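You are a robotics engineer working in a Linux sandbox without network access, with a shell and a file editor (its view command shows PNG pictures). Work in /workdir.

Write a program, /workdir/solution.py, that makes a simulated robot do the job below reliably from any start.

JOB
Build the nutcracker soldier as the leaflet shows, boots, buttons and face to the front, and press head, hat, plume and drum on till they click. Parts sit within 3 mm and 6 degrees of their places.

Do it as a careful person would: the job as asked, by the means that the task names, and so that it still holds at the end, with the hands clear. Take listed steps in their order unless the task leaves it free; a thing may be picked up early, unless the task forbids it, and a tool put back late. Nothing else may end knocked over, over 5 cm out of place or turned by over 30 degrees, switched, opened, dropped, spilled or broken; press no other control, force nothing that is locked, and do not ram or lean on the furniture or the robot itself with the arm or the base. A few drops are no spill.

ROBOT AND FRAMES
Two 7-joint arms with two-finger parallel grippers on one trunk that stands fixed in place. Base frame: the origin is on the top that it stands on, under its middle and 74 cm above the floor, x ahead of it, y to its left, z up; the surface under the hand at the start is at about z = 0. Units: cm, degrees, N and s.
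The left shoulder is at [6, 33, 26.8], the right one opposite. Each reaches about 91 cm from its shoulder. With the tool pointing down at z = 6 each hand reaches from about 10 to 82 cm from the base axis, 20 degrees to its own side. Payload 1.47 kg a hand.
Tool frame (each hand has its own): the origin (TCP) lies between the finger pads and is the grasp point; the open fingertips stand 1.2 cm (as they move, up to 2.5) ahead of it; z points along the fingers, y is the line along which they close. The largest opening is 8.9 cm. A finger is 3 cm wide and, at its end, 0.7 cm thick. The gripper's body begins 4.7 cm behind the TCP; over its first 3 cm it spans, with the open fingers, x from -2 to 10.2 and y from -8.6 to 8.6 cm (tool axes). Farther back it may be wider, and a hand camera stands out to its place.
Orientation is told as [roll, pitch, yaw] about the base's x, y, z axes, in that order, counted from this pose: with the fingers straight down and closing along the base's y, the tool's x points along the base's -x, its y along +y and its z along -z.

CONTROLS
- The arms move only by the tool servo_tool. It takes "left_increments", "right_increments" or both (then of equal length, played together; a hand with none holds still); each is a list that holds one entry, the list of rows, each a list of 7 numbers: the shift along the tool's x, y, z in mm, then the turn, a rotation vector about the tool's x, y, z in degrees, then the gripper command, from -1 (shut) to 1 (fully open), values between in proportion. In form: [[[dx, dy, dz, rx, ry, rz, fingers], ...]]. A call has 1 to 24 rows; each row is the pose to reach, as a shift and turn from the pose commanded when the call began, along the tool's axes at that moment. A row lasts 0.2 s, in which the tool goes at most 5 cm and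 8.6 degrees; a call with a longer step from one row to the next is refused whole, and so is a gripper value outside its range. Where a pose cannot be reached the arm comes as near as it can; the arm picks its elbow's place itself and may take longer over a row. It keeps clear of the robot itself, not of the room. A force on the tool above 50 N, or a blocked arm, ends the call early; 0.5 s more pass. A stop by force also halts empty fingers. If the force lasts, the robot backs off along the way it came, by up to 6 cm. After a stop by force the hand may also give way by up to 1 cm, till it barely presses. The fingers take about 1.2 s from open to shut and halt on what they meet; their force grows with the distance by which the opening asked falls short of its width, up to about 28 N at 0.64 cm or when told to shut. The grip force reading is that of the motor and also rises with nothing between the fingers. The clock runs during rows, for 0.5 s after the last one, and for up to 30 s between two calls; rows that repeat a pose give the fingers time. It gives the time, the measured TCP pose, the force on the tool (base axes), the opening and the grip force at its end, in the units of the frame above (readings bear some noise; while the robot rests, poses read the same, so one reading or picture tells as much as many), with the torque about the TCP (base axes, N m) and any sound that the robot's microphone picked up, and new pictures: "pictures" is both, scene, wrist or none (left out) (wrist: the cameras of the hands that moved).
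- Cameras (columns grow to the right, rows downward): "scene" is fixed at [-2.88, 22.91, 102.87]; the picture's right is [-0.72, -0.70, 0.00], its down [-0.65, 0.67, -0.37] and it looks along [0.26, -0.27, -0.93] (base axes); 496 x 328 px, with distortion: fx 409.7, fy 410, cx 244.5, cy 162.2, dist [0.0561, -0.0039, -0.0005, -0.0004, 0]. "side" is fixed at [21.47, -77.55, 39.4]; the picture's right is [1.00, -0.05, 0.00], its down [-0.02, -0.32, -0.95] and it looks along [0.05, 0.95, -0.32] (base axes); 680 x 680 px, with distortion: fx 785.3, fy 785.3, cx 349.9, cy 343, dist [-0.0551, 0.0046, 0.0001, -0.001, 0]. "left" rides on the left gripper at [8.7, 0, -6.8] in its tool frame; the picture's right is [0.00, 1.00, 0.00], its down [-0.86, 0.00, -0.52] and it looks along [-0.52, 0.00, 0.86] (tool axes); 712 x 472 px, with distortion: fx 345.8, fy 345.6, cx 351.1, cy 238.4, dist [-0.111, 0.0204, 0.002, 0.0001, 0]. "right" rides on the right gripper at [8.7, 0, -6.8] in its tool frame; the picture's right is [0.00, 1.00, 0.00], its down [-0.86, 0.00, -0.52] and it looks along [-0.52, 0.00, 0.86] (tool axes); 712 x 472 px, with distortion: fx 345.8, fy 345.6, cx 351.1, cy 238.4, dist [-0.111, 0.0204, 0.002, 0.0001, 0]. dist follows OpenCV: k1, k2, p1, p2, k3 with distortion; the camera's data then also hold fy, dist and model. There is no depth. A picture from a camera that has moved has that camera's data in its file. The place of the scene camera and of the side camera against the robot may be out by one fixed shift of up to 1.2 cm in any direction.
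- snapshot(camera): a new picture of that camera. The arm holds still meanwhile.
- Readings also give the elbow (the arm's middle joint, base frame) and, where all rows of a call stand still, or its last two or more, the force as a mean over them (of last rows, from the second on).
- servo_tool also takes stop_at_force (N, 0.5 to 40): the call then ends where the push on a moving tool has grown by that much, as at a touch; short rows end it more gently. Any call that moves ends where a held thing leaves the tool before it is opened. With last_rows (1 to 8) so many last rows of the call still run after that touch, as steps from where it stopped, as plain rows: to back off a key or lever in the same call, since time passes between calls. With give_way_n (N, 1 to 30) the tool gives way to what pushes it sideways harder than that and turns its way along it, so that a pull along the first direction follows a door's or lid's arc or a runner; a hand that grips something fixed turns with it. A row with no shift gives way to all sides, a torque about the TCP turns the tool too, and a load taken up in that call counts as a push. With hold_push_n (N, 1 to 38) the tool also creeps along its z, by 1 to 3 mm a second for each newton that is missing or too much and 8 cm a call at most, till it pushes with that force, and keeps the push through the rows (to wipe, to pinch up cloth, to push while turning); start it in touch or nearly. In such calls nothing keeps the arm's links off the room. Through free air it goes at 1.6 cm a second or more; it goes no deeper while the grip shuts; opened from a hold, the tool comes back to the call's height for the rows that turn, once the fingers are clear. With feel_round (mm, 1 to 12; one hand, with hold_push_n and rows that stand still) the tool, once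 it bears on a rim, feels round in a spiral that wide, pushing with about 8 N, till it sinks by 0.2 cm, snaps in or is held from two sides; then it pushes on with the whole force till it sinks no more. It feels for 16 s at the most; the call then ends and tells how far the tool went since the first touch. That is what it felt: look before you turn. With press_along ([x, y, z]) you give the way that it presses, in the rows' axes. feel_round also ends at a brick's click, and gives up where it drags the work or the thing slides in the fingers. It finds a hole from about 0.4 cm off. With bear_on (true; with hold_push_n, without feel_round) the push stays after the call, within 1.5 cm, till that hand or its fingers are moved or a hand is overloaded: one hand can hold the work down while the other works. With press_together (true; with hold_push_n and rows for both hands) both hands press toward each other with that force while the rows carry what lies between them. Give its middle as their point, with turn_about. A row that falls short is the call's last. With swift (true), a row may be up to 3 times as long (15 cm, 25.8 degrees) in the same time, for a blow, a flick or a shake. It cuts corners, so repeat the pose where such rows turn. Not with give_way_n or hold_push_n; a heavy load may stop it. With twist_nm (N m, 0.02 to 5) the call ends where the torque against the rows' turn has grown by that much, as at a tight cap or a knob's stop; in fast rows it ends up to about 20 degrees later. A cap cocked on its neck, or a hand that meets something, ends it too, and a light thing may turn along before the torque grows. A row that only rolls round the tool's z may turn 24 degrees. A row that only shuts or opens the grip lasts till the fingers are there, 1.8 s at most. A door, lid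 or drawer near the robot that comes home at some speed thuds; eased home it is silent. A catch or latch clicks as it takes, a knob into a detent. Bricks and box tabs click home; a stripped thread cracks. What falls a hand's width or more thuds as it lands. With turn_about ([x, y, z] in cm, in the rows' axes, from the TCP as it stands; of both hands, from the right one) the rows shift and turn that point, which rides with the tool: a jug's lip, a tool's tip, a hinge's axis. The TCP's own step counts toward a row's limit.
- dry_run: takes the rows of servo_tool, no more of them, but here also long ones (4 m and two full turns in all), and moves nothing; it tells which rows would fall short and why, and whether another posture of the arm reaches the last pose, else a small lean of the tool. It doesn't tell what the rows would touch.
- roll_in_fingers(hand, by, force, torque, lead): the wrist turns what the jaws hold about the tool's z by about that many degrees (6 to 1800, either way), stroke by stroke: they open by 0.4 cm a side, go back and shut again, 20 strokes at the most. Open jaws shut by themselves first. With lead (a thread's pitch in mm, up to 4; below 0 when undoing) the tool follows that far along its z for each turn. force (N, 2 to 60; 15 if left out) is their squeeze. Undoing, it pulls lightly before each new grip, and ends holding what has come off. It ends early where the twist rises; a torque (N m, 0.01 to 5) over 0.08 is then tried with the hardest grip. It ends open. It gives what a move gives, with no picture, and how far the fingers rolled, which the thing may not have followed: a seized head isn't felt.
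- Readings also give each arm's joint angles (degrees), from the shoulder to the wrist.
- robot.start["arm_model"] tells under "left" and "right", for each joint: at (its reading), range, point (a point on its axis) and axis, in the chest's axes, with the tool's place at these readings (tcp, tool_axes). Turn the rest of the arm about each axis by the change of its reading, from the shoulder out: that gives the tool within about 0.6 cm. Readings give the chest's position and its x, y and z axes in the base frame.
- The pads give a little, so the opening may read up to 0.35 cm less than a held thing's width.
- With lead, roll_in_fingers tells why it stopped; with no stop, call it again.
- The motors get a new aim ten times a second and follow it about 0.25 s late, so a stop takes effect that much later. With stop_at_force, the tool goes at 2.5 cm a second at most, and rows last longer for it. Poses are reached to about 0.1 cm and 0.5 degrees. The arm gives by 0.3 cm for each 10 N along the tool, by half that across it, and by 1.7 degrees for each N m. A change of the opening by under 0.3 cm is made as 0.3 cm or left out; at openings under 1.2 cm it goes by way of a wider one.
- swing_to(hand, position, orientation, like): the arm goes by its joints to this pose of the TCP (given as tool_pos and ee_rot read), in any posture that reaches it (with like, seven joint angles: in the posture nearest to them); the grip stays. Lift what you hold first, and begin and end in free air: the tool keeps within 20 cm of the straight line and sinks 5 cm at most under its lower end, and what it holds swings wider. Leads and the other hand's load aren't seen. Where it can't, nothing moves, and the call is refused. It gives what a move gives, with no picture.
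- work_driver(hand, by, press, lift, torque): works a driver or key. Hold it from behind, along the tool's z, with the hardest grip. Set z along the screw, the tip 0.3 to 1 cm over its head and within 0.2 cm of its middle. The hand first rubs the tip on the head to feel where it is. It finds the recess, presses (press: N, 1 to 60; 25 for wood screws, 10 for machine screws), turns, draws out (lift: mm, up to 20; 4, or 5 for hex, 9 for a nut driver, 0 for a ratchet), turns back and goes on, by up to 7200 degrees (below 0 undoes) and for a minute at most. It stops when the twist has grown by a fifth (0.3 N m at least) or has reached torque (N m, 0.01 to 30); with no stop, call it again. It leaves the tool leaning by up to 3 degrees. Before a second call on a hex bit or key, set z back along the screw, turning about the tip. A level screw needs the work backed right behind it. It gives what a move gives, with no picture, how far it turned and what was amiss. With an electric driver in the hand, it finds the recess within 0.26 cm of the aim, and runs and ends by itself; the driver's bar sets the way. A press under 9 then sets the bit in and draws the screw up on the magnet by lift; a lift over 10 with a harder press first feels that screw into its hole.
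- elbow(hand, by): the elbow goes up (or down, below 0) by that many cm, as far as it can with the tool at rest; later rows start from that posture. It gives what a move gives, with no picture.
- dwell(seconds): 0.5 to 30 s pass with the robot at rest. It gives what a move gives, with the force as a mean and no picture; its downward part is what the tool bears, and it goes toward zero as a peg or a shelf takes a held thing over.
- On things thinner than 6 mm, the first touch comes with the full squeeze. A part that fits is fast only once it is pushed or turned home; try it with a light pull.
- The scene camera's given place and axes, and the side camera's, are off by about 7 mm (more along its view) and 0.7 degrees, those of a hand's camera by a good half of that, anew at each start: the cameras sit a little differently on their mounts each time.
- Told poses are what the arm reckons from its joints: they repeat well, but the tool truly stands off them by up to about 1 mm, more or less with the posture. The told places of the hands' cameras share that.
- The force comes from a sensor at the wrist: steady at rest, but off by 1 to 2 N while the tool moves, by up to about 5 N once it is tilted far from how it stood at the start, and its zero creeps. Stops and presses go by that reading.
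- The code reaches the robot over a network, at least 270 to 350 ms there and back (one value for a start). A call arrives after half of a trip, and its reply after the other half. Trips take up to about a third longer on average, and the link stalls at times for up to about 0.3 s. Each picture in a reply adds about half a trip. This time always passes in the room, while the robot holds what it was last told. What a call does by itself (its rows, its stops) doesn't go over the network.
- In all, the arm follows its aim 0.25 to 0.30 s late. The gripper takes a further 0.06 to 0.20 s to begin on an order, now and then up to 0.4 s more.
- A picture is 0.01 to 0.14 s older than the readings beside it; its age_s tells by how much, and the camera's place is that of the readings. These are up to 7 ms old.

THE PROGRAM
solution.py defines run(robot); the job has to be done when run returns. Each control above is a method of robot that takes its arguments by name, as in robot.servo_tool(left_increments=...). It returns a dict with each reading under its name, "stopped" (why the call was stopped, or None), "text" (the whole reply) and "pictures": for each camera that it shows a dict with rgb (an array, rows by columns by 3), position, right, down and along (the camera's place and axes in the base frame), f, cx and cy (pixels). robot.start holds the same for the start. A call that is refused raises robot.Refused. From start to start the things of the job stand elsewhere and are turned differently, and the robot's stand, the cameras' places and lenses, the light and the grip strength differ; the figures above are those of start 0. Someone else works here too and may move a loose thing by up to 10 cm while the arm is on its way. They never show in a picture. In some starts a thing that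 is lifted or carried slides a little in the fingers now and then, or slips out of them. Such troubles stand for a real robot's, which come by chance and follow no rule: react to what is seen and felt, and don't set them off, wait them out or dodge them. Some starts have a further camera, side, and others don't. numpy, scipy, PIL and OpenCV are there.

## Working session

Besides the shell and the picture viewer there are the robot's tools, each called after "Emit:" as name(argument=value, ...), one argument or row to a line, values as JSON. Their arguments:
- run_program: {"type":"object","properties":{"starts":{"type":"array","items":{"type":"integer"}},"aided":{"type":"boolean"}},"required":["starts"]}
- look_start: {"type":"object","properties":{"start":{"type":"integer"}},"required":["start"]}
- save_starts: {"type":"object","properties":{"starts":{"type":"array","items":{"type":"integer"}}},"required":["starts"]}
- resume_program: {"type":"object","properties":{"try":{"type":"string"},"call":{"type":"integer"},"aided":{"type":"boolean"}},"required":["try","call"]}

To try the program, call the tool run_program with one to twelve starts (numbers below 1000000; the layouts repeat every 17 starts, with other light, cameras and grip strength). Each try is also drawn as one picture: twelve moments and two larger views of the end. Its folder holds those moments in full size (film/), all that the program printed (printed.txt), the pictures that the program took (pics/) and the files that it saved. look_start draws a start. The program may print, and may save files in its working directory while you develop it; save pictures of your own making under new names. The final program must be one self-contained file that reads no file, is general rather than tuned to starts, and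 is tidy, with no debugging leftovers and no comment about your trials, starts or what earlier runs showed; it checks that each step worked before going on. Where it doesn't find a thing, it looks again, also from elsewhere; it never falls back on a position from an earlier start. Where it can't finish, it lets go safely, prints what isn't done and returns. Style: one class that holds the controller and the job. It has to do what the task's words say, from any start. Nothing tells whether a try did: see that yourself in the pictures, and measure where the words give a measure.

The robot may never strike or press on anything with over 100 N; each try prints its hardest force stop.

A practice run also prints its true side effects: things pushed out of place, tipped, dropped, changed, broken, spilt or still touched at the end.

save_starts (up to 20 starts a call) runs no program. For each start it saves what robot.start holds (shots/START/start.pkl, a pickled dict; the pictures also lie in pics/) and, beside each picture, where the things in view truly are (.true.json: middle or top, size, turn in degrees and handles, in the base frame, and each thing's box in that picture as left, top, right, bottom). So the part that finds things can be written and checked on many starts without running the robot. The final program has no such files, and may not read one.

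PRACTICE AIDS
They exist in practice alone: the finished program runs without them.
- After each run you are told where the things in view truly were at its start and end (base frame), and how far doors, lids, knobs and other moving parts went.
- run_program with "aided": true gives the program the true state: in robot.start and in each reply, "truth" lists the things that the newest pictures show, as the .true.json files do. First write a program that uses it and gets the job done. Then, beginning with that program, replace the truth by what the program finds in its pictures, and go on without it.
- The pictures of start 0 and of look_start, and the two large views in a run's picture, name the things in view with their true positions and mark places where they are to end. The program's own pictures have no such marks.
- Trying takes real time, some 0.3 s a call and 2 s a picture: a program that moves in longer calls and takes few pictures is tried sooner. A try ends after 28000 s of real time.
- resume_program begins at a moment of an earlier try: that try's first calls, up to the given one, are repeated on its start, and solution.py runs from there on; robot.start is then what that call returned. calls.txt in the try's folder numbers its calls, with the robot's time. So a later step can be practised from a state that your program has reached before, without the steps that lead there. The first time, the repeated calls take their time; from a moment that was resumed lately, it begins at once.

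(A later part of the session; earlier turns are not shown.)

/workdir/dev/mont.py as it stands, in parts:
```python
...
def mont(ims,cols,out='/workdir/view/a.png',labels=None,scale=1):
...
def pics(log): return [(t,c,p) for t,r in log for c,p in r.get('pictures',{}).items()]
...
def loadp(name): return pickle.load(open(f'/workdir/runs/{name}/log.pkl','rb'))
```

```bash
cd /workdir; cat dev/p2_motion.py
```

```text
    # ------------------------------------------------------------------ arm kinematics

    def read_arm(self, hand):
        """The arm's joints and a cover of balls for its links, from the told model."""
        start = self.robot.start
        model = start["arm_model"][hand]
        chest = frame(*start["chest axes"], start["chest position"])
        point = transform(chest, model["point"])
        axis = unit(np.array(model["axis"]) @ chest[:3, :3].T)
        tool = chest @ frame(*model["tool_axes"], model["tcp"])
        tool[:3, :3] = Rotation.from_matrix(tool[:3, :3]).as_matrix()
        forearm = unit(axis[4] * np.sign(axis[4] @ (point[4] - point[3])))
        aside = axis * np.sign(axis[0, 2])
        cover = [(0, point[1] + out * aside[1], 5.4) for out in (0.0, 4.5, 9.2)]
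        cover += [(1, point[1] + share * (point[2] - point[1]) + out * aside[1], 5.4) for share, out in
                  ((0.2, 9.2), (0.38, 6.5), (0.45, 0.0), (0.65, 0.0), (0.85, 0.0))]
        cover += [(2, point[3] + out * aside[3], 5.4) for out in (0.0, -4.5, -8.8)]
        cover += [(3, point[4] - back * forearm + out * aside[3], 5.0) for back, out in
                  ((30, -8.0), (26, -3.0), (21, 0.0), (16, 0.0))]
        cover += [(4, point[4] - back * forearm + out * aside[5], radius) for back, out, radius in
                  ((11, -2.5, 4.6), (7, -6.5, 4.0), (0, -6.5, 4.6), (0, -2.0, 4.6), (0, 2.0, 4.6))]
        cover += [(5, point[6] - back * tool[:3, 2], 4.5) for back in (5.5, 10.0)]
        link, centre, radius = map(np.array, zip(*cover))
        skew = np.cross(axis[:, None], -np.eye(3))
        return Record(at=np.array(model["at"]), limits=np.array(model["range"]).T, point=point,
                      axis=axis, skew=skew, tool=tool, link=link, centre=centre, radius=radius)

    def links(self, hand, joints):
        """How each link has moved (n, 7, 4, 4) from the told model, for postures (n, 7)."""
        arm = self.arms[hand]
        angle = np.radians(joints - arm.at)[..., None, None]
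        spin = np.eye(3) + np.sin(angle) * arm.skew + (1 - np.cos(angle)) * (arm.skew @ arm.skew)
        moved = np.zeros(joints.shape + (4, 4))
        moved[..., :3, :3] = spin
        moved[..., :3, 3] = arm.point - (spin @ arm.point[..., None])[..., 0]
        moved[..., 3, 3] = 1
        for k in range(1, 7):
            moved[:, k] = moved[:, k - 1] @ moved[:, k]
        return moved

    def arm_balls(self, hand, joints):
        arm = self.arms[hand]
        moved = self.links(hand, joints)[:, arm.link]
        return (moved[..., :3, :3] @ arm.centre[..., None])[..., 0] + moved[..., :3, 3]

    def solve_arm(self, hand, goals, joints, rounds):
        """Least joint motion from these postures to the goals; gives postures and misses."""
        arm = self.arms[hand]
        for _ in range(rounds):
            moved = self.links(hand, joints)
            tool = moved[:, 6] @ arm.tool
            axis = (moved[..., :3, :3] @ arm.axis[..., None])[..., 0]
            point = (moved[..., :3, :3] @ arm.point[..., None])[..., 0] + moved[..., :3, 3]
            rates = np.concatenate([np.cross(axis, tool[:, None, :3, 3] - point), 20 * axis], -1)
            spin = 0.5 * np.cross(tool[:, :3, :3], goals[:, :3, :3], axis=1).sum(-1)
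            miss = np.concatenate([goals[:, :3, 3] - tool[:, :3, 3], 20 * spin], -1)
            gram = np.swapaxes(rates, 1, 2) @ rates + 0.5 * np.eye(6)
            step = np.degrees(rates @ np.linalg.solve(gram, miss[..., None]))[..., 0]
            joints = joints + step / np.maximum(np.abs(step).max(1, keepdims=True) / 30, 1)
        flipped = np.einsum("nij,nij->n", tool[:, :3, :3], goals[:, :3, :3]) < 2
        return joints, np.linalg.norm(miss, axis=1) + 10 * flipped

    def postures(self, hand, goals):
        """Several postures for each goal (n, k, 7), with the elbow swung to either side."""
        arm = self.arms[hand]
        swings = np.array([0.0, -30.0, 30.0, -60.0, 60.0])
        goals = np.repeat(goals, len(swings), 0)
        wrist = goals[:, :3, 3] - 20 * goals[:, :3, 2] - arm.point[0]
        sense = np.sign(arm.axis[0, 2])
        swing = np.tile(swings, len(goals) // len(swings))
        joints = np.tile([0.0, -10.0, 0.0, 110.0, 0.0, 80.0, 0.0], (len(goals), 1))
        joints[:, 0] = sense * np.degrees(np.arctan2(wrist[:, 1], wrist[:, 0])) + swing
        joints[:, 2] = -0.6 * swing
        left_over = inverse(self.links(hand, joints)[:, 6] @ arm.tool) @ goals
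        roll = np.arctan2(left_over[:, 1, 0] - left_over[:, 0, 1], left_over[:, 0, 0] + left_over[:, 1, 1])
        joints[:, 6] = np.degrees(roll) * np.sign(arm.axis[6] @ arm.tool[:3, 2])
        joints, _ = self.solve_arm(hand, goals, joints, 14)
        return wrap(joints).reshape(-1, len(swings), 7)

    # ------------------------------------------------------------------------ planning

    def obstacles(self, skip=()):
        solids = []
        for thing in self.things.values():
            if thing.pose is not None and not thing.hand and thing.name not in skip:
                solids += placed(thing.shape.hull, thing.pose)
        return solids

    def robot_balls(self, hand):
        """Balls (n, 4) that cover this arm as it stands, with its hand and load."""
        arm, load = self.arms[hand], self.load(hand)
        balls = hand_balls(self.opening(hand))
        if load:
            balls = np.vstack([balls, self.load_balls(load, load.grip)])
        return np.vstack([
            np.column_stack([self.arm_balls(hand, self.joints(hand)[None])[0], arm.radius]),
            np.column_stack([transform(self.tool(hand), balls[:, :3]), balls[:, 3]])])

    @staticmethod
    def load_balls(thing, grip):
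        balls = thing.shape.balls
        return np.column_stack([transform(grip, balls[:, :3]), balls[:, 3]])

    def room(self, tools, balls, skip=(), avoid=None):
        """Least room round balls (n, 4) that ride on each of the tool poses (..., 4, 4)."""
        points = transform(tools, balls[:, :3])
        room = np.minimum(distance_to(self.obstacles(skip), points, 6.0), points[..., 2])
        room = np.minimum(room, distance_to(STAND, points, 7.0) - 0.6)
        if avoid is not None:
            room = np.minimum(room, self.room_beside(points, avoid) - 1.0)
        return (room - balls[:, 3]).min(-1)

    @staticmethod
    def room_beside(points, balls):
        flat = points.reshape(-1, 3)
        outside = np.maximum(flat.min(0) - balls[:, :3], balls[:, :3] - flat.max(0)).max(1)
        balls = balls[outside < balls[:, 3] + 10]
        if not len(balls):
            return np.full(points.shape[:-1], 10.0)
        room = [(cdist(chunk, balls[:, :3]) - balls[:, 3]).min(1)
                for chunk in np.array_split(flat, len(flat) // 20000 + 1)]
        return np.concatenate(room).reshape(points.shape[:-1])

    def strain(self, hand, joints, tools, avoid):
        """A cost for each posture (n, 7), infinite where it is out of range or collides."""
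        arm = self.arms[hand]
        slack = np.minimum(joints - arm.limits[0], arm.limits[1] - joints).min(1)
        centres = self.arm_balls(hand, joints)
        outer, radius = centres[:, arm.link > 1], arm.radius[arm.link > 1]
        room = np.minimum(distance_to(self.obstacles() + STAND, outer), outer[..., 2])
        room = np.minimum(room, self.room_beside(outer, avoid))
        room = (room - radius).min(1) - ARM_MARGIN
        ends = transform(tools, [(0, 0, 0), (0, 0, -9), (9.5, 0, -8), (0, 0, -17), (0, 0, -25)])
        folded = np.linalg.norm(ends[:, :, None] - centres[:, None, arm.link < 2], axis=-1)
        room = np.minimum(room, (folded - [[9], [12], [9.5], [11], [11]]).min((1, 2)))
        cost = (np.maximum(20 - slack, 0) / 10 + np.maximum(3 - room, 0) / 3
                + (joints[:, 2] / 70) ** 2 + (joints[:, 4] / 110) ** 2
                + np.maximum(50 - joints[:, 3], 0) / 15)
        return np.where((slack > 3) & (room > 0), cost, np.inf)

    def follow(self, hand, paths, joints, avoid):
        """Follows dense paths (n, k, 4, 4) from postures (n, 7); gives costs and end postures."""
        cost, joints = np.zeros(len(paths)), joints.copy()
        for k in range(paths.shape[1]):
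            alive = np.flatnonzero(np.isfinite(cost))
            if not len(alive):
                break
            reached, miss = self.solve_arm(hand, paths[alive, k], joints[alive], 3)
            smooth = (miss < 0.3) & (np.abs(reached - joints[alive]).max(1) < 35)
            here = np.where(smooth, self.strain(hand, reached, paths[alive, k], avoid), np.inf)
            cost[alive] = np.maximum(cost[alive], here)
            joints[alive] = reached
        return cost, joints

    def overhead(self, tools, balls, inward):
        """Poses at travelling height from which the tool poses (n, 4, 4) are come down to."""
        lowest = (transform(tools, balls[:, :3])[..., 2] - balls[:, 3]).min(-1)
        rise = np.maximum(TRAVEL_FLOOR - lowest, 0)
        above = tools.copy()
        above[:, 2, 3] += rise
        toward = np.array([30.0, 0.0]) - tools[:, :2, 3]
        above[:, :2, 3] += unit(toward) * np.minimum(
            inward * rise, np.linalg.norm(toward, axis=1))[:, None]
        return above

    def assess(self, hand, paths, balls, avoid):
        """For working paths (n, k, 4, 4): the cost, the pose to swing to and its posture."""
        count = len(paths)
        cost, entry, posture = np.full(count, np.inf), paths[:, 0].copy(), np.zeros((count, 7))
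        seeds = self.postures(hand, paths[:, -1])
        owner = np.repeat(np.arange(count), seeds.shape[1])
        backward = densify(paths[:, ::-1], 4.0, 12.0)[owner]
        inner, joints = self.follow(hand, backward, seeds.reshape(-1, 7), avoid)
        for inward in (0.0, 0.6):
            open_ = np.flatnonzero(np.isfinite(inner) & ~np.isfinite(cost[owner]))
            if not len(open_):
                break
            above = self.overhead(paths[:, 0], balls, inward)
            climb = densify(np.stack([paths[:, 0], above], 1), 3.0, 12.0)
            clear = np.zeros(count, bool)
            wanted = np.unique(owner[open_])
            clear[wanted] = self.room(climb[wanted], balls, avoid=avoid).min(1) > 0.3
            open_ = open_[clear[owner[open_]]]
            outer, high = self.follow(hand, climb[owner[open_]], joints[open_], avoid)
            for k, total, found in zip(owner[open_], np.maximum(inner[open_], outer), high):
                if total < cost[k]:
                    cost[k], entry[k], posture[k] = total, above[k], found
        return cost, entry, posture

    # -------------------------------------------------------------------------- moving

    def tool(self, hand):
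        pose = shift(*self.state[hand + "_tool_pos"])
        pose[:3, :3] = Rotation.from_euler("xyz", self.state[hand + "_ee_rot"], degrees=True).as_matrix()
        return pose @ TOOL_DOWN

    def joints(self, hand):
        return np.array(self.state[hand + "_joint angles"], float)

    def opening(self, hand):
        return float(self.state[hand + "_opening"])

    def force(self, hand):
        return np.array(self.state[hand + "_wrist_force"], float)

    def load(self, hand):
        return next((thing for thing in self.things.values() if thing.hand == hand), None)

    def call(self, control, **arguments):
        reply = getattr(self.robot, control)(**arguments)
        if "left_tool_pos" in reply:
            self.state = reply
        return reply

    def rows(self, hand, poses):
        steps = inverse(self.tool(hand)) @ poses
        fingers = np.full((len(steps), 1), np.clip(2 * self.asked[hand] / FULL_OPENING - 1, -1, 1))
        return np.hstack([10 * steps[:, :3, 3], rotation_vector(steps), fingers]).tolist()

    def move(self, hand, waypoints, pace=4.5, pictures="none", **options):
        """Moves the tool in straight lines through the waypoints, 'pace' cm a row."""
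        poses = densify([self.tool(hand), *waypoints], pace, min(8.0, 4 * pace + 1))[1:]
        while True:
            count = min(len(poses), 23, 1 + np.argmax(np.append(gap(poses[0], poses)[1], 180) > 150))
            now, poses = poses[:count], poses[count:]
            rows = self.rows(hand, now)
            reply = self.call("servo_tool", **{hand + "_increments": [rows + rows[-1:]]},
                              pictures="none" if len(poses) else pictures, **options)
            if reply["stopped"] or not len(poses):
                return reply

    def set_fingers(self, hand, opening, pictures="none"):
        self.asked[hand] = opening
        rows = self.rows(hand, self.tool(hand)[None])
        return self.call("servo_tool", **{hand + "_increments": [rows * 2]}, pictures=pictures)

    def swing(self, hand, pose, posture):
        angles = Rotation.from_matrix((pose @ TOOL_DOWN)[:3, :3]).as_euler("xyz", degrees=True)
        try:
            self.call("swing_to", hand=hand, position=pose[:3, 3].tolist(),
                      orientation=angles.tolist(), like=posture.tolist())
        except self.robot.Refused:
            return False
        return self.arrived(hand, pose)

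    def arrived(self, hand, pose):
        distance, angle = gap(self.tool(hand), pose)
        return distance < 0.6 and angle < 2.5

    def carried_balls(self, hand):
        balls, load = hand_balls(self.opening(hand)), self.load(hand)
        return np.vstack([balls, self.load_balls(load, load.grip)]) if load else balls

    def straight_route(self, hand, path, entry, avoid):
        """Waypoints to the path's start that need no change of posture, if there are any."""
        here, balls = self.tool(hand), self.carried_balls(hand)
        routes = [[path[0]]]
        for lift in (6.0, 14.0):
            height = max(here[2, 3], path[0][2, 3]) + lift
            routes.append([shift(z=height - here[2, 3]) @ here,
                           shift(z=height - path[0][2, 3]) @ path[0], path[0]])
        routes.append([self.overhead(here[None], balls, 0.0)[0], entry, path[0]])
        for route in routes:
            poses = densify([here, *route], 1.5, 6.0)
            room = self.room(poses, balls, avoid=avoid)
            from_ends = np.minimum(*(np.linalg.norm(poses[:, :3, 3] - end[:3, 3], axis=1)
                                     + 0.15 * gap(end, poses)[1] for end in (here, path[0])))
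            if (room < np.minimum(min(room[0], room[-1], 0.6) - 0.15 + 0.2 * from_ends, 2.0)).any():
                continue
            dense = densify([here, *route, *path[1:]], 4.0, 12.0)[1:]
            cost = self.follow(hand, dense[None], self.joints(hand)[None], avoid)[0][0]
            if cost < 2.6:
                return route
        return None

    def climb(self, hand, avoid):
        """Takes the hand up to travelling height."""
        here, balls = self.tool(hand), self.carried_balls(hand)
        routes = [[self.overhead(here[None], balls, inward)[0]] for inward in (0.0, 0.6)]
        if gap(here, routes[0][0])[0] < 1.0:
            return
        back = here @ shift(z=-6.0)
        routes += [[back, self.overhead(back[None], balls, inward)[0]] for inward in (0.0, 0.6)]

        def fault(route):
            poses = densify([here, *route], 2.0, 12.0)[1:]
            cost = self.follow(hand, poses[None], self.joints(hand)[None], avoid)[0][0]
            return 10 * max(-self.room(poses, balls, avoid=avoid).min(), 0) + np.isinf(cost)

        self.move(hand, min(routes, key=fault))

    def swing_room(self, hand, first, last, avoid):
        joints = np.linspace(first, last, 3 + int(np.abs(last - first).max() / 6))[1:-1]
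        tools = self.links(hand, joints)[:, 6] @ self.arms[hand].tool
        arm_room = self.room_beside(self.arm_balls(hand, joints), avoid) - self.arms[hand].radius
        return min(self.room(tools, self.carried_balls(hand), avoid=avoid).min(), arm_room.min())

    def swing_over(self, hand, pose, posture, avoid):
        """Changes posture at travelling height, by way of the arm's own corner if need be."""
        if self.swing_room(hand, self.joints(hand), posture, avoid) > 2 and self.swing(hand, pose, posture):
            return True
        corner, via = self.corner(hand, roll=self.joints(hand)[6] / 2 + posture[6] / 2)
        return self.swing(hand, corner, via) and self.swing(hand, pose, posture)

    def corner(self, hand, roll=0.0):
        """A pose and posture high on the arm's own side, out of the other arm's way."""
        posture = np.array([-25.0, -30.0, 0.0, 105.0, 0.0, 105.0, roll])
        return self.links(hand, posture[None])[0, 6] @ self.arms[hand].tool, posture

    def park(self, hand):
        pose, posture = self.corner(hand, self.joints(hand)[6])
        if not self.arrived(hand, pose):
            self.climb(hand, self.robot_balls(OTHER[hand]))
            self.swing(hand, pose, posture)

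    def travel(self, hand, plan, pictures="none"):
        """Brings the hand to the start of a planned path."""
        avoid = self.robot_balls(OTHER[hand])
        route = self.straight_route(hand, plan.path, plan.entry, avoid)
        if route is None:
            self.climb(hand, avoid)
            if not self.swing_over(hand, plan.entry, plan.posture, avoid):
                return False
            route = [plan.path[0]]
        self.move(hand, route, pictures=pictures)
        return self.arrived(hand, plan.path[0])

    def cheapest(self, hand, paths, costs, balls, avoid, batch=24):
        """The best of these paths (n, k, 4, 4) that the arm can follow, or None."""
        best = None
        order = np.argsort(costs)
        order = order[np.isfinite(costs[order])]
        for first in range(0, min(len(order), 12 * batch), batch):
            some = order[first:first + batch]
            if best and costs[some[0]] + 0.5 > best.cost:
                break
            strain, entry, posture = self.assess(hand, paths[some], balls, avoid)
            k = np.argmin(strain + costs[some])
            if strain[k] + costs[some[k]] < (best.cost if best else np.inf):
                best = Record(hand=hand, index=some[k], path=paths[some[k]], entry=entry[k],
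                              posture=posture[k], cost=strain[k] + costs[some[k]])
        return best

    def viewpoints(self, hand, target, headings, slopes, distances, raised=8.0):
        """Tool poses from which the camera sees the target, a little above the fingers."""
        grid = np.stack(np.meshgrid(headings, slopes, distances, indexing="ij"), -1).reshape(-1, 3)
        poses = []
        for heading, slope, distance in grid:
            level = turn(Z, heading) @ frame(Y, Z, X, np.zeros(3))
            poses.append(shift(*target) @ level @ turn(X, slope) @ shift(z=-distance)
                         @ turn(X, -raised) @ inverse(self.mount[hand]))
        return np.array(poses), grid
```

```bash
cd /workdir; cat dev/tour.py dev/mont.py dev/truth.py; ls runs runs/005_start16 | head -40
```

```text
from core import *
import pickle,time,sys
def things_from_truth(T):
    out={}
    for k,t in enumerate(T):
        n=t['name']; c=t['centre']; s=t['size']; P=shift(c[0],c[1],0)@turn(Z,t['yaw'])
        if 'leaflet' in n: hull=[block((-21,21),(0,3),(0,31),at=shift(0,-9.65,0)@turn(X,-30)),block((-21,21),(5,30),(0,25))]
        elif 'brush' in n: hull=[rod(0,24.5,4.5)]
        elif 'rack' in n or 'plinth' in n: hull=[block((-s[0]/2,s[0]/2),(-s[1]/2,s[1]/2),(0,s[2]))]
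        else: hull=[rod(0,t['foot_top_z'][1],max(s[0],s[1],s[2] if t['tilt']>30 else 0)/2)]
        out[n+str(k)]=Record(name=n+str(k),pose=P,hand=None,shape=Record(hull=hull),c=np.array(c))
    return out
class Dev(Builder):
    log=None; tag=''
    def call(s,control,**a):
        if s.log is None: s.log=[('start',s.robot.start)]; s.t0=time.time()
        r=super().call(control,**a); s.log.append((s.tag,r))
        if r.get('stopped'): print('STOP',r['stopped'])
        return r
    def look(s,target,az,el,dist,tag):
        s.tag=tag; best=None; t=time.time()
        for h in HANDS:
            P,g=s.viewpoints(h,target,az+np.array([0,-15,15,-30,30]),el+np.array([0,10,20]),dist+np.array([0,2,4,7]))
            balls=s.carried_balls(h); av=s.robot_balls(OTHER[h])
            cost=abs(g[:,0]-az)/15+(g[:,1]-el)/10+(g[:,2]-dist)/2
            cost[s.room(P,balls)<1]=np.inf
            pl=s.cheapest(h,P[:,None],cost,balls,np.array([[0,0,200,1.]]),batch=12)
            if pl:
                pl.cost+=0 if h==getattr(s,'cur',None) else 1.5
                if not best or pl.cost<best.cost: best=pl; gg=g[pl.index]
        if not best: print(tag,'no view'); return
        t1=time.time()
        s.cur=best.hand; s.park(OTHER[best.hand])
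        ok=s.travel(best.hand,best,'wrist'); print(tag,best.hand,gg,ok,'plan %.1f go %.1f clock %.1f'%(t1-t,time.time()-t1,s.state['clock']),s.joints(best.hand),flush=True)
def run(robot):
    b=Dev(robot); T=robot.start['truth']
    if not any('rack' in t['name'] for t in T): T=T+[dict(name='drying rack',centre=[36.5,27,1.2],size=[12,20,2.4],yaw=-90,tilt=0)]
    if not any('leaflet' in t['name'] for t in T): T=T+[dict(name='leaflet',centre=[62,8,13],size=[12,20,2.4],yaw=-90,tilt=0)]
    b.things=things_from_truth(T); print(time.time())
    try:
        second=len([t for t in T if 'head' in t['name'] and t['tilt']>45])
        for th in list(b.things.values()):
            n=th.name
            if 'plinth' in n:
                for az in (0,60,120,180,240,300): b.look(th.c,az,50,17,n)
            elif any(x in n for x in ('coat','head')):
                yaw=[t for t in T if t['name'] in n][0]['yaw']
                for az in (90,180,270,30): b.look(th.c,yaw+az,30,14,n)
            elif any(x in n for x in ('leg','arm','hat','drum','staff')):
                for az in ((0,100) if second else (-50,50)): b.look(th.c,az,35,15,n)
        h=b.cur; b.tag='steps'; b.climb(h,b.robot_balls(OTHER[h])); T0=b.tool(h)
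        for d in [(0,0,0),(0,0,0),(.1,0,0),(.1,0,0),(.05,0,0),(-.05,0,0),(-.1,0,0),(0,.1,0),(0,.03,0),(0,-.1,0),(0,0,1),(0,0,1),(0,0,-2),(0,0,0)]:
            A=b.tool(h); b.move(h,[A@shift(*d)]); D=inverse(A)@b.tool(h); print(d,np.round(D[:3,3]-d,2),np.round(rotation_vector(D),1),b.force(h))
    finally:
        pickle.dump(b.log,open('log.pkl','wb')); print(time.time())
import cv2,numpy as np,pickle,sys
def mont(ims,cols,out='/workdir/view/a.png',labels=None,scale=1):
    H=max(i.shape[0] for i in ims); W=max(i.shape[1] for i in ims); rows=-(-len(ims)//cols)
    M=np.zeros((rows*H,cols*W,3),np.uint8)
    for k,i in enumerate(ims):
        i=np.ascontiguousarray(i).copy()
        if labels: cv2.putText(i,str(labels[k]),(4,16),0,.55,(255,255,0),1,cv2.LINE_AA)
        M[k//cols*H:k//cols*H+i.shape[0],k%cols*W:k%cols*W+i.shape[1]]=i
    if scale!=1: M=cv2.resize(M,None,fx=scale,fy=scale,interpolation=cv2.INTER_AREA if scale<1 else cv2.INTER_CUBIC)
    cv2.imwrite(out,M[...,::-1])
def load(run):
    import glob
    return pickle.load(open(glob.glob(f'/workdir/runs/{run:03d}_*/log.pkl')[0],'rb'))
def pics(log): return [(t,c,p) for t,r in log for c,p in r.get('pictures',{}).items()]
def proj(p,X):
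    X=np.asarray(X,float)-p['position']; z=X@p['along']; x=X@p['right']/z; y=X@p['down']/z
    k1,k2,p1,p2,k3=p['dist']; r=x*x+y*y; d=1+r*(k1+r*(k2+r*k3))
    return np.stack([p['f']*(x*d+2*p1*x*y+p2*(r+2*x*x))+p['cx'],p['fy']*(y*d+p1*(r+2*y*y)+2*p2*x*y)+p['cy']],-1)
def rect(p,o,u,v,ur,vr,s=30,grid=1,gamma=.6):
    U,V=np.meshgrid(np.arange(ur[0],ur[1],1/s),np.arange(vr[0],vr[1],1/s))
    X=np.array(o)+U[...,None]*np.array(u)+V[...,None]*np.array(v)
    m=proj(p,X).astype('f4'); im=cv2.remap(p['rgb'],m[...,0],m[...,1],cv2.INTER_CUBIC)
    im=(255*(im/255.)**gamma).astype('u1'); ov=im.copy()
    if grid:
      for a in range(int(np.ceil(ur[0]/grid))*grid,int(ur[1])+1,grid):
        x=int(round((a-ur[0])*s)); cv2.line(ov,(x,0),(x,9999),(0,255,0) if a else (255,0,0),1); cv2.putText(im,str(a),(x+1,30),0,.4,(255,0,0)); cv2.putText(ov,str(a),(x+1,30),0,.4,(255,0,0))
      for a in range(int(np.ceil(vr[0]/grid))*grid,int(vr[1])+1,grid):
        x=int(round((a-vr[0])*s)); cv2.line(ov,(0,x),(9999,x),(0,255,0) if a else (255,0,0),1); cv2.putText(im,str(a),(1,x-1),0,.4,(255,0,0)); cv2.putText(ov,str(a),(1,x-1),0,.4,(255,0,0))
    return cv2.addWeighted(im,.7,ov,.3,0)
def loadp(name): return pickle.load(open(f'/workdir/runs/{name}/log.pkl','rb'))
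import json,glob
def truth(s):
    out={}
    for f in sorted(glob.glob(f'/workdir/shots/{s}/pics/*.true.json')):
        for t in json.load(open(f))['things']:
            out[(t['name'],tuple(t['centre']))]=t
    return sorted(out.values(),key=lambda t:t['name'])
if __name__=='__main__':
    for s in range(17):
        print('---',s)
        for t in truth(s):
            print('  ',t['name'],t['centre'],t['size'],t['yaw'],t['tilt'],t['foot_top_z'],{k:v for k,v in t.items() if k not in('name','centre','size','yaw','tilt','foot_top_z','box')} or '')
runs:
002_start13
003_start0
004_start12
005_start16
005_start2

runs/005_start16:
calls.txt
film
film.png
log.pkl
pics
printed.txt
solution.py
```

```bash
cd /workdir/dev; cat > t2.py <<'E'
from mont import *
for name in ('005_start16','005_start2'):
    L=loadp(name); P=pics(L)
    print(name,len(P))
    for k,(t,c,p) in enumerate(P): print(k,t,c,np.round(p['position'],1),np.round(p['along'],2))
    print(L[0][1]['truth'])
E
python t2.py | cut -c1-2500; ls ../runs/003_start0/pics
```

```text
005_start16 29
0 start scene [-4.1  2.8 98.7] [ 0.29  0.04 -0.96]
1 start right [29.4 -9.8 38.1] [ 0.52 -0.   -0.86]
2 start left [31.7 22.5 38.3] [ 0.52  0.   -0.86]
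3 start side [ 43.8 -70.5  38.3] [-0.31  0.9  -0.31]
4 nutcracker plinth0 right [11.9 -2.6 16.4] [ 0.61 -0.   -0.79]
5 nutcracker plinth0 right [ 14.9 -12.1  14.7] [ 0.37  0.64 -0.67]
6 nutcracker plinth0 right [ 25.9 -12.2  14.6] [-0.38  0.65 -0.67]
7 nutcracker plinth0 right [31.3 -2.7 14.7] [-0.75 -0.   -0.67]
8 nutcracker plinth0 right [25.8  6.6 14.6] [-0.38 -0.65 -0.67]
9 nutcracker plinth0 right [15.   6.8 14.7] [ 0.37 -0.64 -0.67]
10 booted leg1 right [14.2 20.5 32.9] [ 0.44 -0.52 -0.73]
11 booted leg1 right [12.9  5.9 11.7] [ 0.51  0.62 -0.6 ]
12 booted leg2 left [28.9 43.8 11.8] [ 0.51 -0.61 -0.6 ]
13 booted leg2 right [27.8 26.4  9.7] [ 0.57  0.69 -0.45]
14 soldier coat3 right [14.2  0.3 11. ] [-0.2   0.9  -0.38]
15 soldier coat3 right [23.9 11.5 11. ] [-0.93  0.05 -0.37]
16 soldier arm5 left [40.1 41.  12.4] [ 0.57 -0.68 -0.46]
17 soldier arm5 left [31.2 25.4 16.4] [ 0.84  0.3  -0.45]
18 gilt staff6 right [26.4 30.6 17. ] [ 0.57 -0.68 -0.46]
19 gilt staff6 right [26.4 11.7 17. ] [ 0.57  0.68 -0.46]
20 soldier head7 right [14.7 -7.8  9.7] [ 0.76 -0.54 -0.37]
21 soldier head7 left [ 17.6 -24.8  16.4] [ 0.53  0.76 -0.37]
22 soldier head7 left [ 34.3 -21.8   9.7] [-0.76  0.53 -0.37]
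23 soldier head7 left [25.4 -2.9  9.8] [-0.08 -0.92 -0.37]
24 soldier hat8 left [27.4 -1.6 10.7] [ 0.57 -0.68 -0.46]
25 soldier hat8 left [ 27.4 -20.2  10.6] [ 0.57  0.68 -0.45]
26 hat plume9 left [29.6 38.  11.9] [ 0.37 -0.81 -0.45]
27 hat plume9 left [27.7 18.6 18.8] [ 0.44  0.52 -0.73]
28 toy drum10 left [ 15.9 -30.1  27.4] [ 0.28  0.62 -0.73]
[{'name': 'nutcracker plinth', 'centre': [20.3, -2.7, 1.6], 'size': [14.0, 10.4, 3.1], 'yaw': 157.0, 'tilt': 0, 'foot_top_z': [0.0, 3.1]}, {'name': 'booted leg', 'centre': [19.6, 13.9, 1.0], 'size': [2.1, 3.2, 9.6], 'yaw': -1.0, 'tilt': 90, 'foot_top_z': [-0.1, 2.2]}, {'name': 'booted leg', 'centre': [35.7, 35.7, 1.0], 'size': [2.1, 3.2, 9.6], 'yaw': 161.0, 'tilt': 90, 'foot_top_z': [-0.1, 2.2]}, {'name': 'soldier coat', 'centre': [11.7, 12.1, 3.9], 'size': [5.2, 5.2, 7.7], 'yaw': -93.0, 'tilt': 0, 'foot_top_z': [0.0, 7.7]}, {'name': 'soldier arm', 'centre': [5.0, 14.3, 3.7], 'size': [3.3, 1.7, 7.4], 'yaw': -119.0, 'tilt': 0, 'foot_top_z': [0.0, 7.4]}, {'name': 'soldier arm', 'centre': [48.1, 31.7, 3.7], 'size': [3.3, 1.7, 7.4], 'yaw': 125.0, 'tilt': 0, 'foot_top_z': [0.0, 7.4]}, {'name': 'gilt staff', 'centre': [34.1, 21.1, 8.3], 'size': [1.4, 1.4, 15.6], 'yaw': -98.0, 'tilt': 1, 'foot_top_z': [0.5, 16.1]}, {'name': 'soldier head', 'centre': [24.5, -14.8, 2.6], 'size': [4.2, 4.8, 5.1], 'yaw': -125.0, 'tilt': 0, 'foot_top_z': [0.0, 5.1]}, {'name': 'soldier hat', 'centre': [35.3, -10.9, 1.9], 'size': [4.6, 4.6, 3.8], 'yaw': -75.0, 'tilt': 0, 'foot_top_z': [0.0, 3.8]}, {'name': 'hat plume', 'centre': [34.8, 27.0, 3.2], 'size': [1.4, 1.4, 3.9], 'yaw': -98.0, 'tilt': 0, 'foot_top_z': [1.2, 5.1]}, {'name': 'toy drum', 'centre': [19.5, -22.2, 1.4], 'size': [3.6, 3.6, 2.8], 'yaw': -113.0, 'tilt': 0, 'foot_top_z': [0.0, 2.8]}, {'name':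 'nutcracker leaflet', 'centre': [52.2, 5.2, 13.3], 'size': [42.0, 19.3, 26.5], 'yaw': -84.0, 'tilt': 0, 'foot_top_z': [0.0, 26.5]}, {'name': 'drying rack', 'centre': [27.4, 24.9, 1.2], 'size': [12.0, 20.0, 2.4], 'yaw': -98.0, 'tilt': 0, 'foot_top_z': [0.0, 2.4]}, {'name': 'art brush', 'centre': [34.0, 53.2, 12.6], 'size': [22.5, 0.9, 1.0], 'yaw': -72.0, 'tilt': 84, 'foot_top_z': [1.4, 23.9]}, {'name': 'art brush', 'centre': [35.0, 53.8, 12.6], 'size': [22.5, 0.9, 1.0], 'yaw': -40.0, 'tilt': 87, 'foot_top_z': [1.4, 23.9]}, {'name': 'art brush', 'centre': [35.5, 55.5, 12.6], 'size': [22.5, 0.9, 1.0], 'yaw': 8.0, 'tilt': 90, 'foot_top_z': [1.4, 23.9]}]
005_start2 33
0 start scene [  4.8  24.9 100.4] [ 0.26 -0.14 -0.96]
1 start right [30.1 -5.8 39. ] [ 0.52  0.   -0.86]
2 start left [28.5 34.3 39.6] [ 0.52  0.   -0.86]
3 start side [ 62.3 -54.9  53.8] [-0.44  0.74 -0.51]
4 nutcracker plinth0 left [18.5  4.9 14.8] [ 0.74  0.   -0.67]
5 nutcracker plinth0 left [24.  -4.4 14.7] [ 0.37  0.64 -0.67]
6 nutcracker plinth0 left [34.9 -4.4 14.7] [-0.37  0.64 -0.67]
7 nutcracker plinth0 left [40.3  5.  14.8] [-0.74 -0.   -0.67]
8 nutcracker plinth0 left [34.8 14.5 14.7] [-0.37 -0.64 -0.67]
9 nutcracker plinth0 left [24.  14.4 14.7] [ 0.37 -0.65 -0.66]
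10 booted leg1 left [15.3 51.8  9.8] [ 0.77 -0.44 -0.46]
11 booted leg1 left [28.  33.5  9.7] [-0.16  0.88 -0.45]
12 booted leg2 left [29.6 41.1 13.4] [ 0.89  0.   -0.45]
13 booted leg2 left [43.8 29.2 13.4] [-0.15  0.88 -0.45]
14 soldier coat3 left [ 13.2 -16.   20.3] [ 0.82  0.43 -0.37]
15 soldier coat3 left [ 29.6 -20.8  11. ] [-0.44  0.82 -0.37]
16 soldier coat3 left [34.5 -4.6 11. ] [-0.82 -0.44 -0.37]
17 soldier coat3 left [14.7 -4.7 12.9] [ 0.72 -0.45 -0.53]
18 soldier arm4 right [19.8 18.1 12.4] [ 0.89  0.   -0.45]
19 soldier arm4 right [34.   6.  12.3] [-0.16  0.88 -0.45]
20 soldier arm5 right [25.6 17.7 12.3] [ 0.89  0.   -0.45]
21 soldier arm5 right [39.9  5.7 12.3] [-0.15  0.88 -0.46]
22 gilt staff6 right [24.2 28.7 17. ] [ 0.89  0.   -0.45]
23 gilt staff6 right [38.6 16.6 17. ] [-0.15  0.88 -0.45]
24 soldier head7 right [ 27.  -11.5  11. ] [-0.63 -0.57 -0.53]
25 soldier head7 right [10.9 -9.7  8.9] [ 0.62 -0.69 -0.38]
26 soldier head7 left [ 30.5 -22.5   9. ] [-0.88  0.29 -0.38]
27 soldier hat8 left [24.2 -7.5 12.6] [ 0.8  -0.   -0.61]
28 soldier hat8 left [ 36.9 -19.4  10.5] [-0.15  0.88 -0.45]
29 hat plume9 right [21.6 34.2 13. ] [ 0.89  0.   -0.45]
30 hat plume9 right [38.7 16.8 15.9] [-0.16  0.88 -0.46]
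31 toy drum10 right [ 27.4 -19.6  10.1] [ 0.89 -0.01 -0.45]
32 toy drum10 right [ 41.7 -31.6  10. ] [-0.16  0.88 -0.45]
[{'name': 'nutcracker plinth', 'centre': [29.4, 5.1, 1.6], 'size': [14.0, 10.4, 3.1], 'yaw': -149.0, 'tilt': 0, 'foot_top_z': [0.0, 3.1]}, {'name': 'booted leg', 'centre': [26.0, 45.7, 1.1], 'size': [2.1, 3.2, 9.6], 'yaw': -149.0, 'tilt': 100, 'foot_top_z': [-1.3, 3.5]}, {'name': 'booted leg', 'centre': [41.8, 41.3, 4.8], 'size': [2.1, 3.2, 9.6], 'yaw': 42.0, 'tilt': 0, 'foot_top_z': [0.0, 9.6]}, {'name': 'soldier coat', 'centre': [23.9, -10.2, 3.9], 'size': [5.2, 5.2, 7.7], 'yaw': -62.0, 'tilt': 0, 'foot_top_z': [0.0, 7.7]}, {'name': 'soldier arm', 'centre': [31.9, 18.0, 3.7], 'size': [3.3, 1.7, 7.4], 'yaw': 148.0, 'tilt': 0, 'foot_top_z': [0.0, 7.4]}, {'name': 'soldier arm', 'centre': [37.7, 17.7, 3.7], 'size': [3.3, 1.7, 7.4], 'yaw': 126.0, 'tilt': 0, 'foot_top_z': [0.0, 7.4]}, {'name': 'gilt staff', 'centre': [36.4, 28.6, 8.3], 'size': [1.4, 1.4, 15.6], 'yaw': -82.0, 'tilt': 1, 'foot_top_z': [0.5, 16.1]}, {'name': 'soldier head', 'centre': [19.0, -18.7, 1.9], 'size': [4.2, 4.8, 5.1], 'yaw': 132.0, 'tilt': 90, 'foot_top_z': [-1.1, 5.0]}, {'name': 'soldier hat', 'centre': [34.8, -7.4, 1.9], 'size': [4.6, 4.6, 3.8], 'yaw': -107.0, 'tilt': 0, 'foot_top_z': [0.0, 3.8]}, {'name': 'hat plume', 'centre': [35.4, 34.4, 3.2], 'size': [1.4, 1.4, 3.9], 'yaw': -82.0, 'tilt': 0, 'foot_top_z': [1.2, 5.1]}, {'name': 'toy drum', 'centre': [39.5, -19.7, 1.4], 'size': [3.6, 3.6, 2.8], 'yaw': -129.0, 'tilt': 0, 'foot_top_z': [0.0, 2.8]}, {'name': 'art brush', 'centre': [39.0, 58.2, 12.6], 'size': [22.5, 0.9, 1.0], 'yaw': -72.0, 'tilt': 84, 'foot_top_z': [1.4, 23.9]}, {'name': 'art brush', 'centre': [40.0, 58.8, 12.6], 'size': [22.5, 0.9, 1.0], 'yaw': -40.0, 'tilt': 87,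 'foot_top_z': [1.4, 23.9]}, {'name': 'nutcracker leaflet', 'centre': [59.4, -0.8, 13.3], 'size': [42.0, 19.3, 26.5], 'yaw': -87.0, 'tilt': 0, 'foot_top_z': [0.0, 26.5]}, {'name': 'art brush', 'centre': [40.5, 60.5, 12.6], 'size': [22.5, 0.9, 1.0], 'yaw': 8.0, 'tilt': 90, 'foot_top_z': [1.4, 23.9]}, {'name': 'drying rack', 'centre': [28.9, 30.5, 1.2], 'size': [12.0, 20.0, 2.4], 'yaw': -82.0, 'tilt': 0, 'foot_top_z': [0.0, 2.4]}]
000_left.json
000_left.png
000_right.json
000_right.png
000_scene.json
000_scene.png
000_side.json
000_side.png
003_right.json
003_right.png
005_right.json
005_right.png
006_right.json
006_right.png
007_right.json
007_right.png
009_right.json
009_right.png
010_right.json
010_right.png
011_right.json
011_right.png
013_right.json
013_right.png
```

View /workdir/start0/pics/000_side.png

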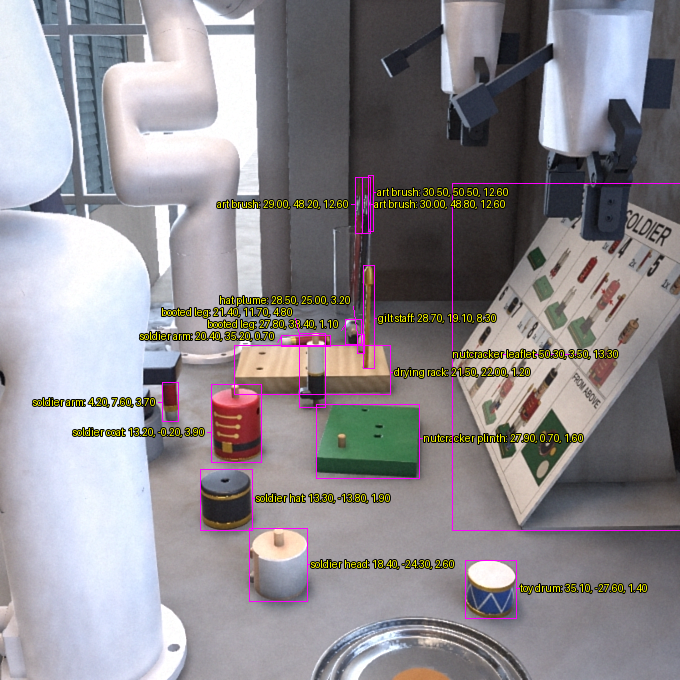

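```bash
cd /workdir/dev; cat > t2.py <<'E'
from mont import *
P=pics(loadp('005_start16'))
mont([P[k][2]['rgb'][:340,130:580] for k in (4,5,6,7,8,9)],3,labels=range(4,10),scale=1.3)
P=pics(loadp('005_start2'))
mont([P[k][2]['rgb'][50:330,210:490] for k in (10,11,12,13,14,15,16,17,18,19,20,21)],4,labels=range(10,22),scale=1.5,out='/workdir/view/b.png')
E
python t2.py
```

```text
(no output)
```

View /workdir/view/a.png

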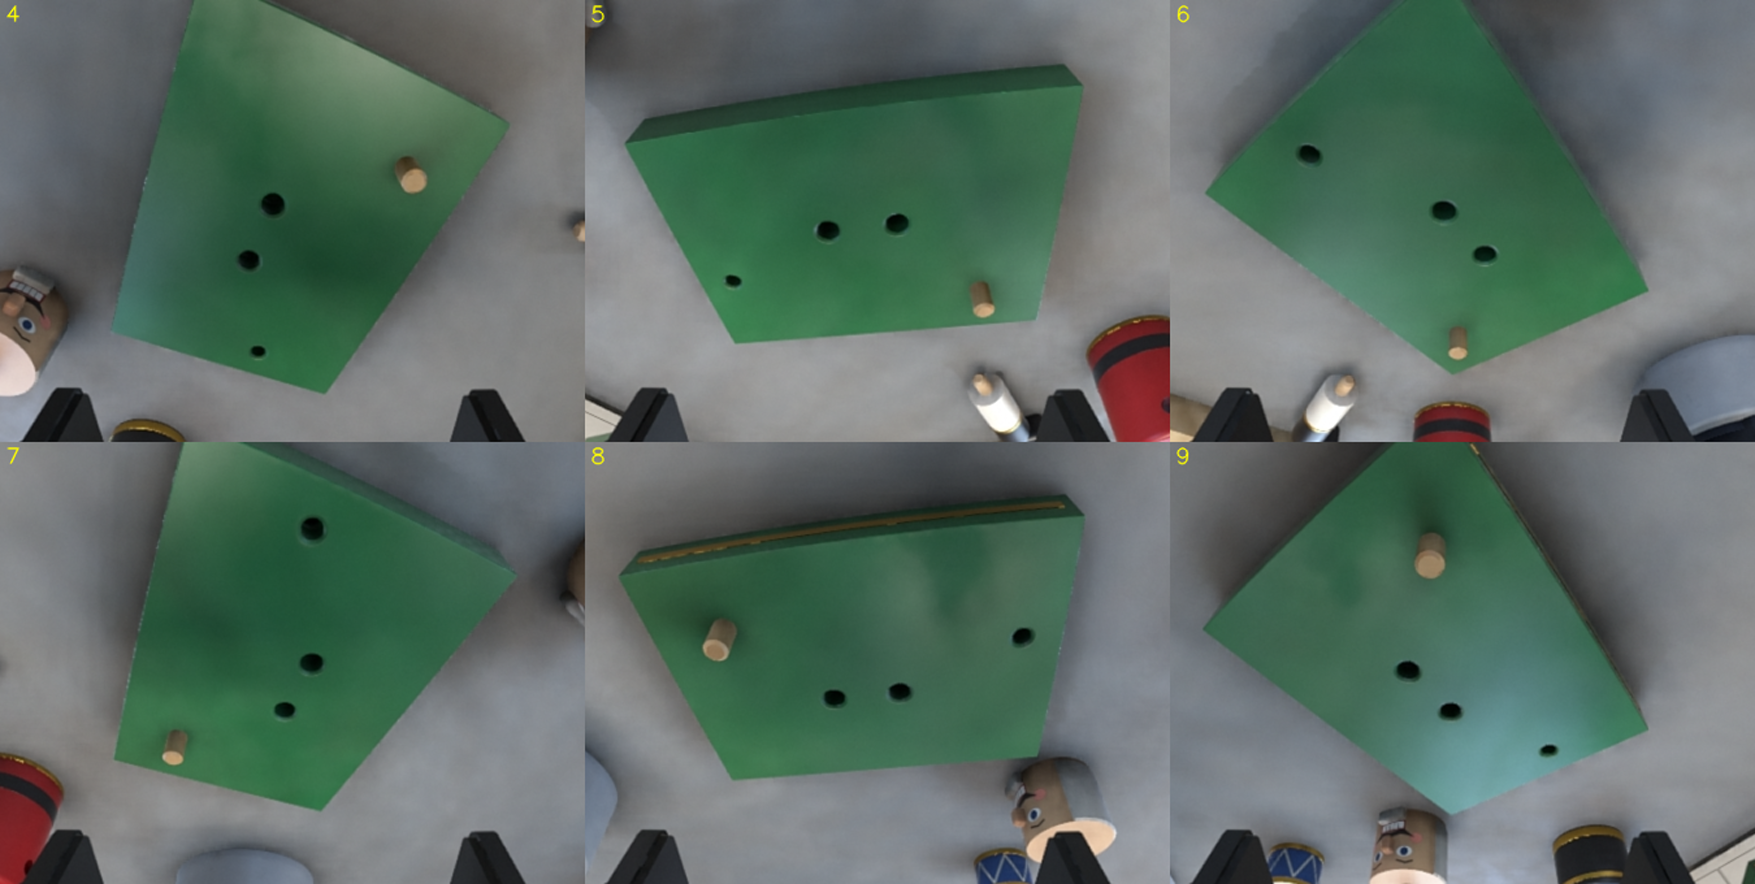

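View /workdir/view/b.png

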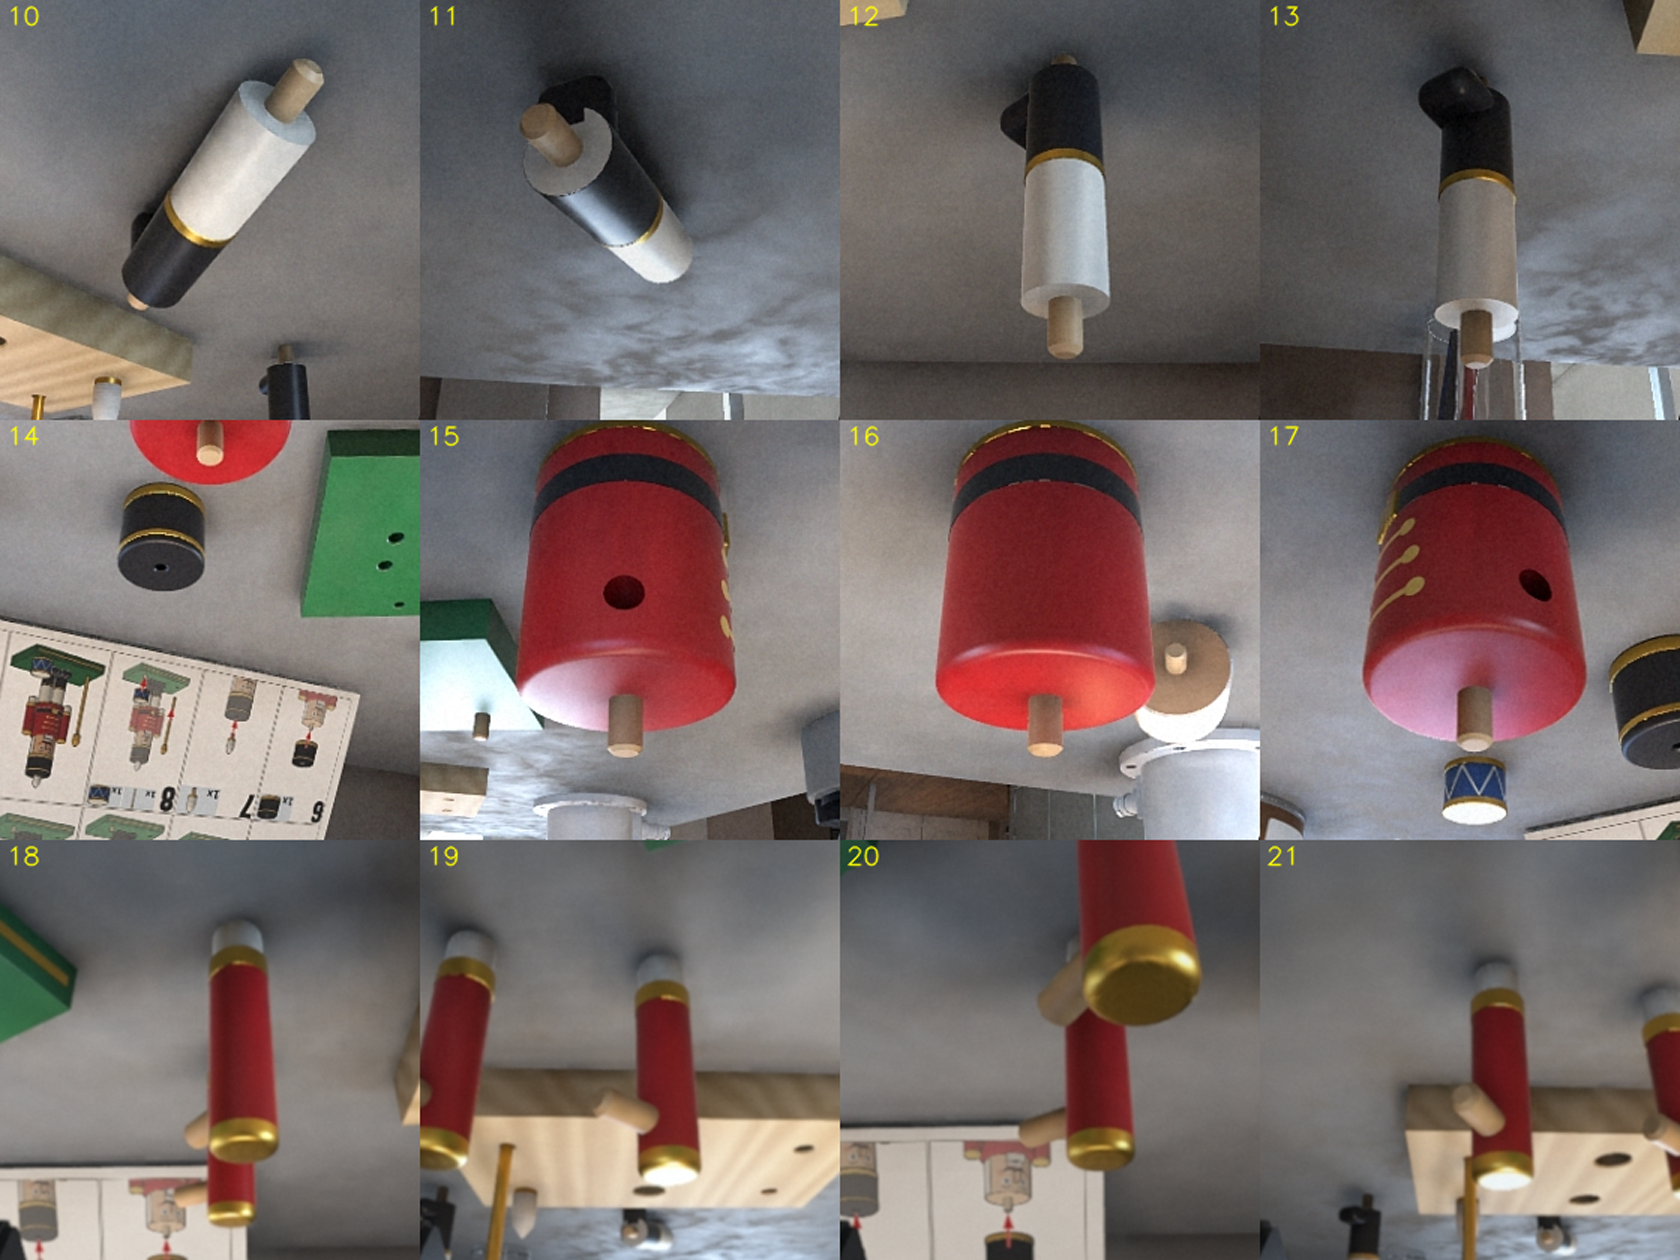

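```bash
cd /workdir/dev; cat > t2.py <<'E'
from mont import *
P=pics(loadp('005_start2')); Q=pics(loadp('005_start16'))
ims=[P[k][2]['rgb'][70:310,230:470][::-1,::-1] for k in (24,25,26,27,29,31)]+[Q[k][2]['rgb'][70:310,230:470][::-1,::-1] for k in (20,21,22,23,24,26,16,13,11)]
mont(ims,5,scale=1.5)
E
python t2.py
```

```text
(no output)
```

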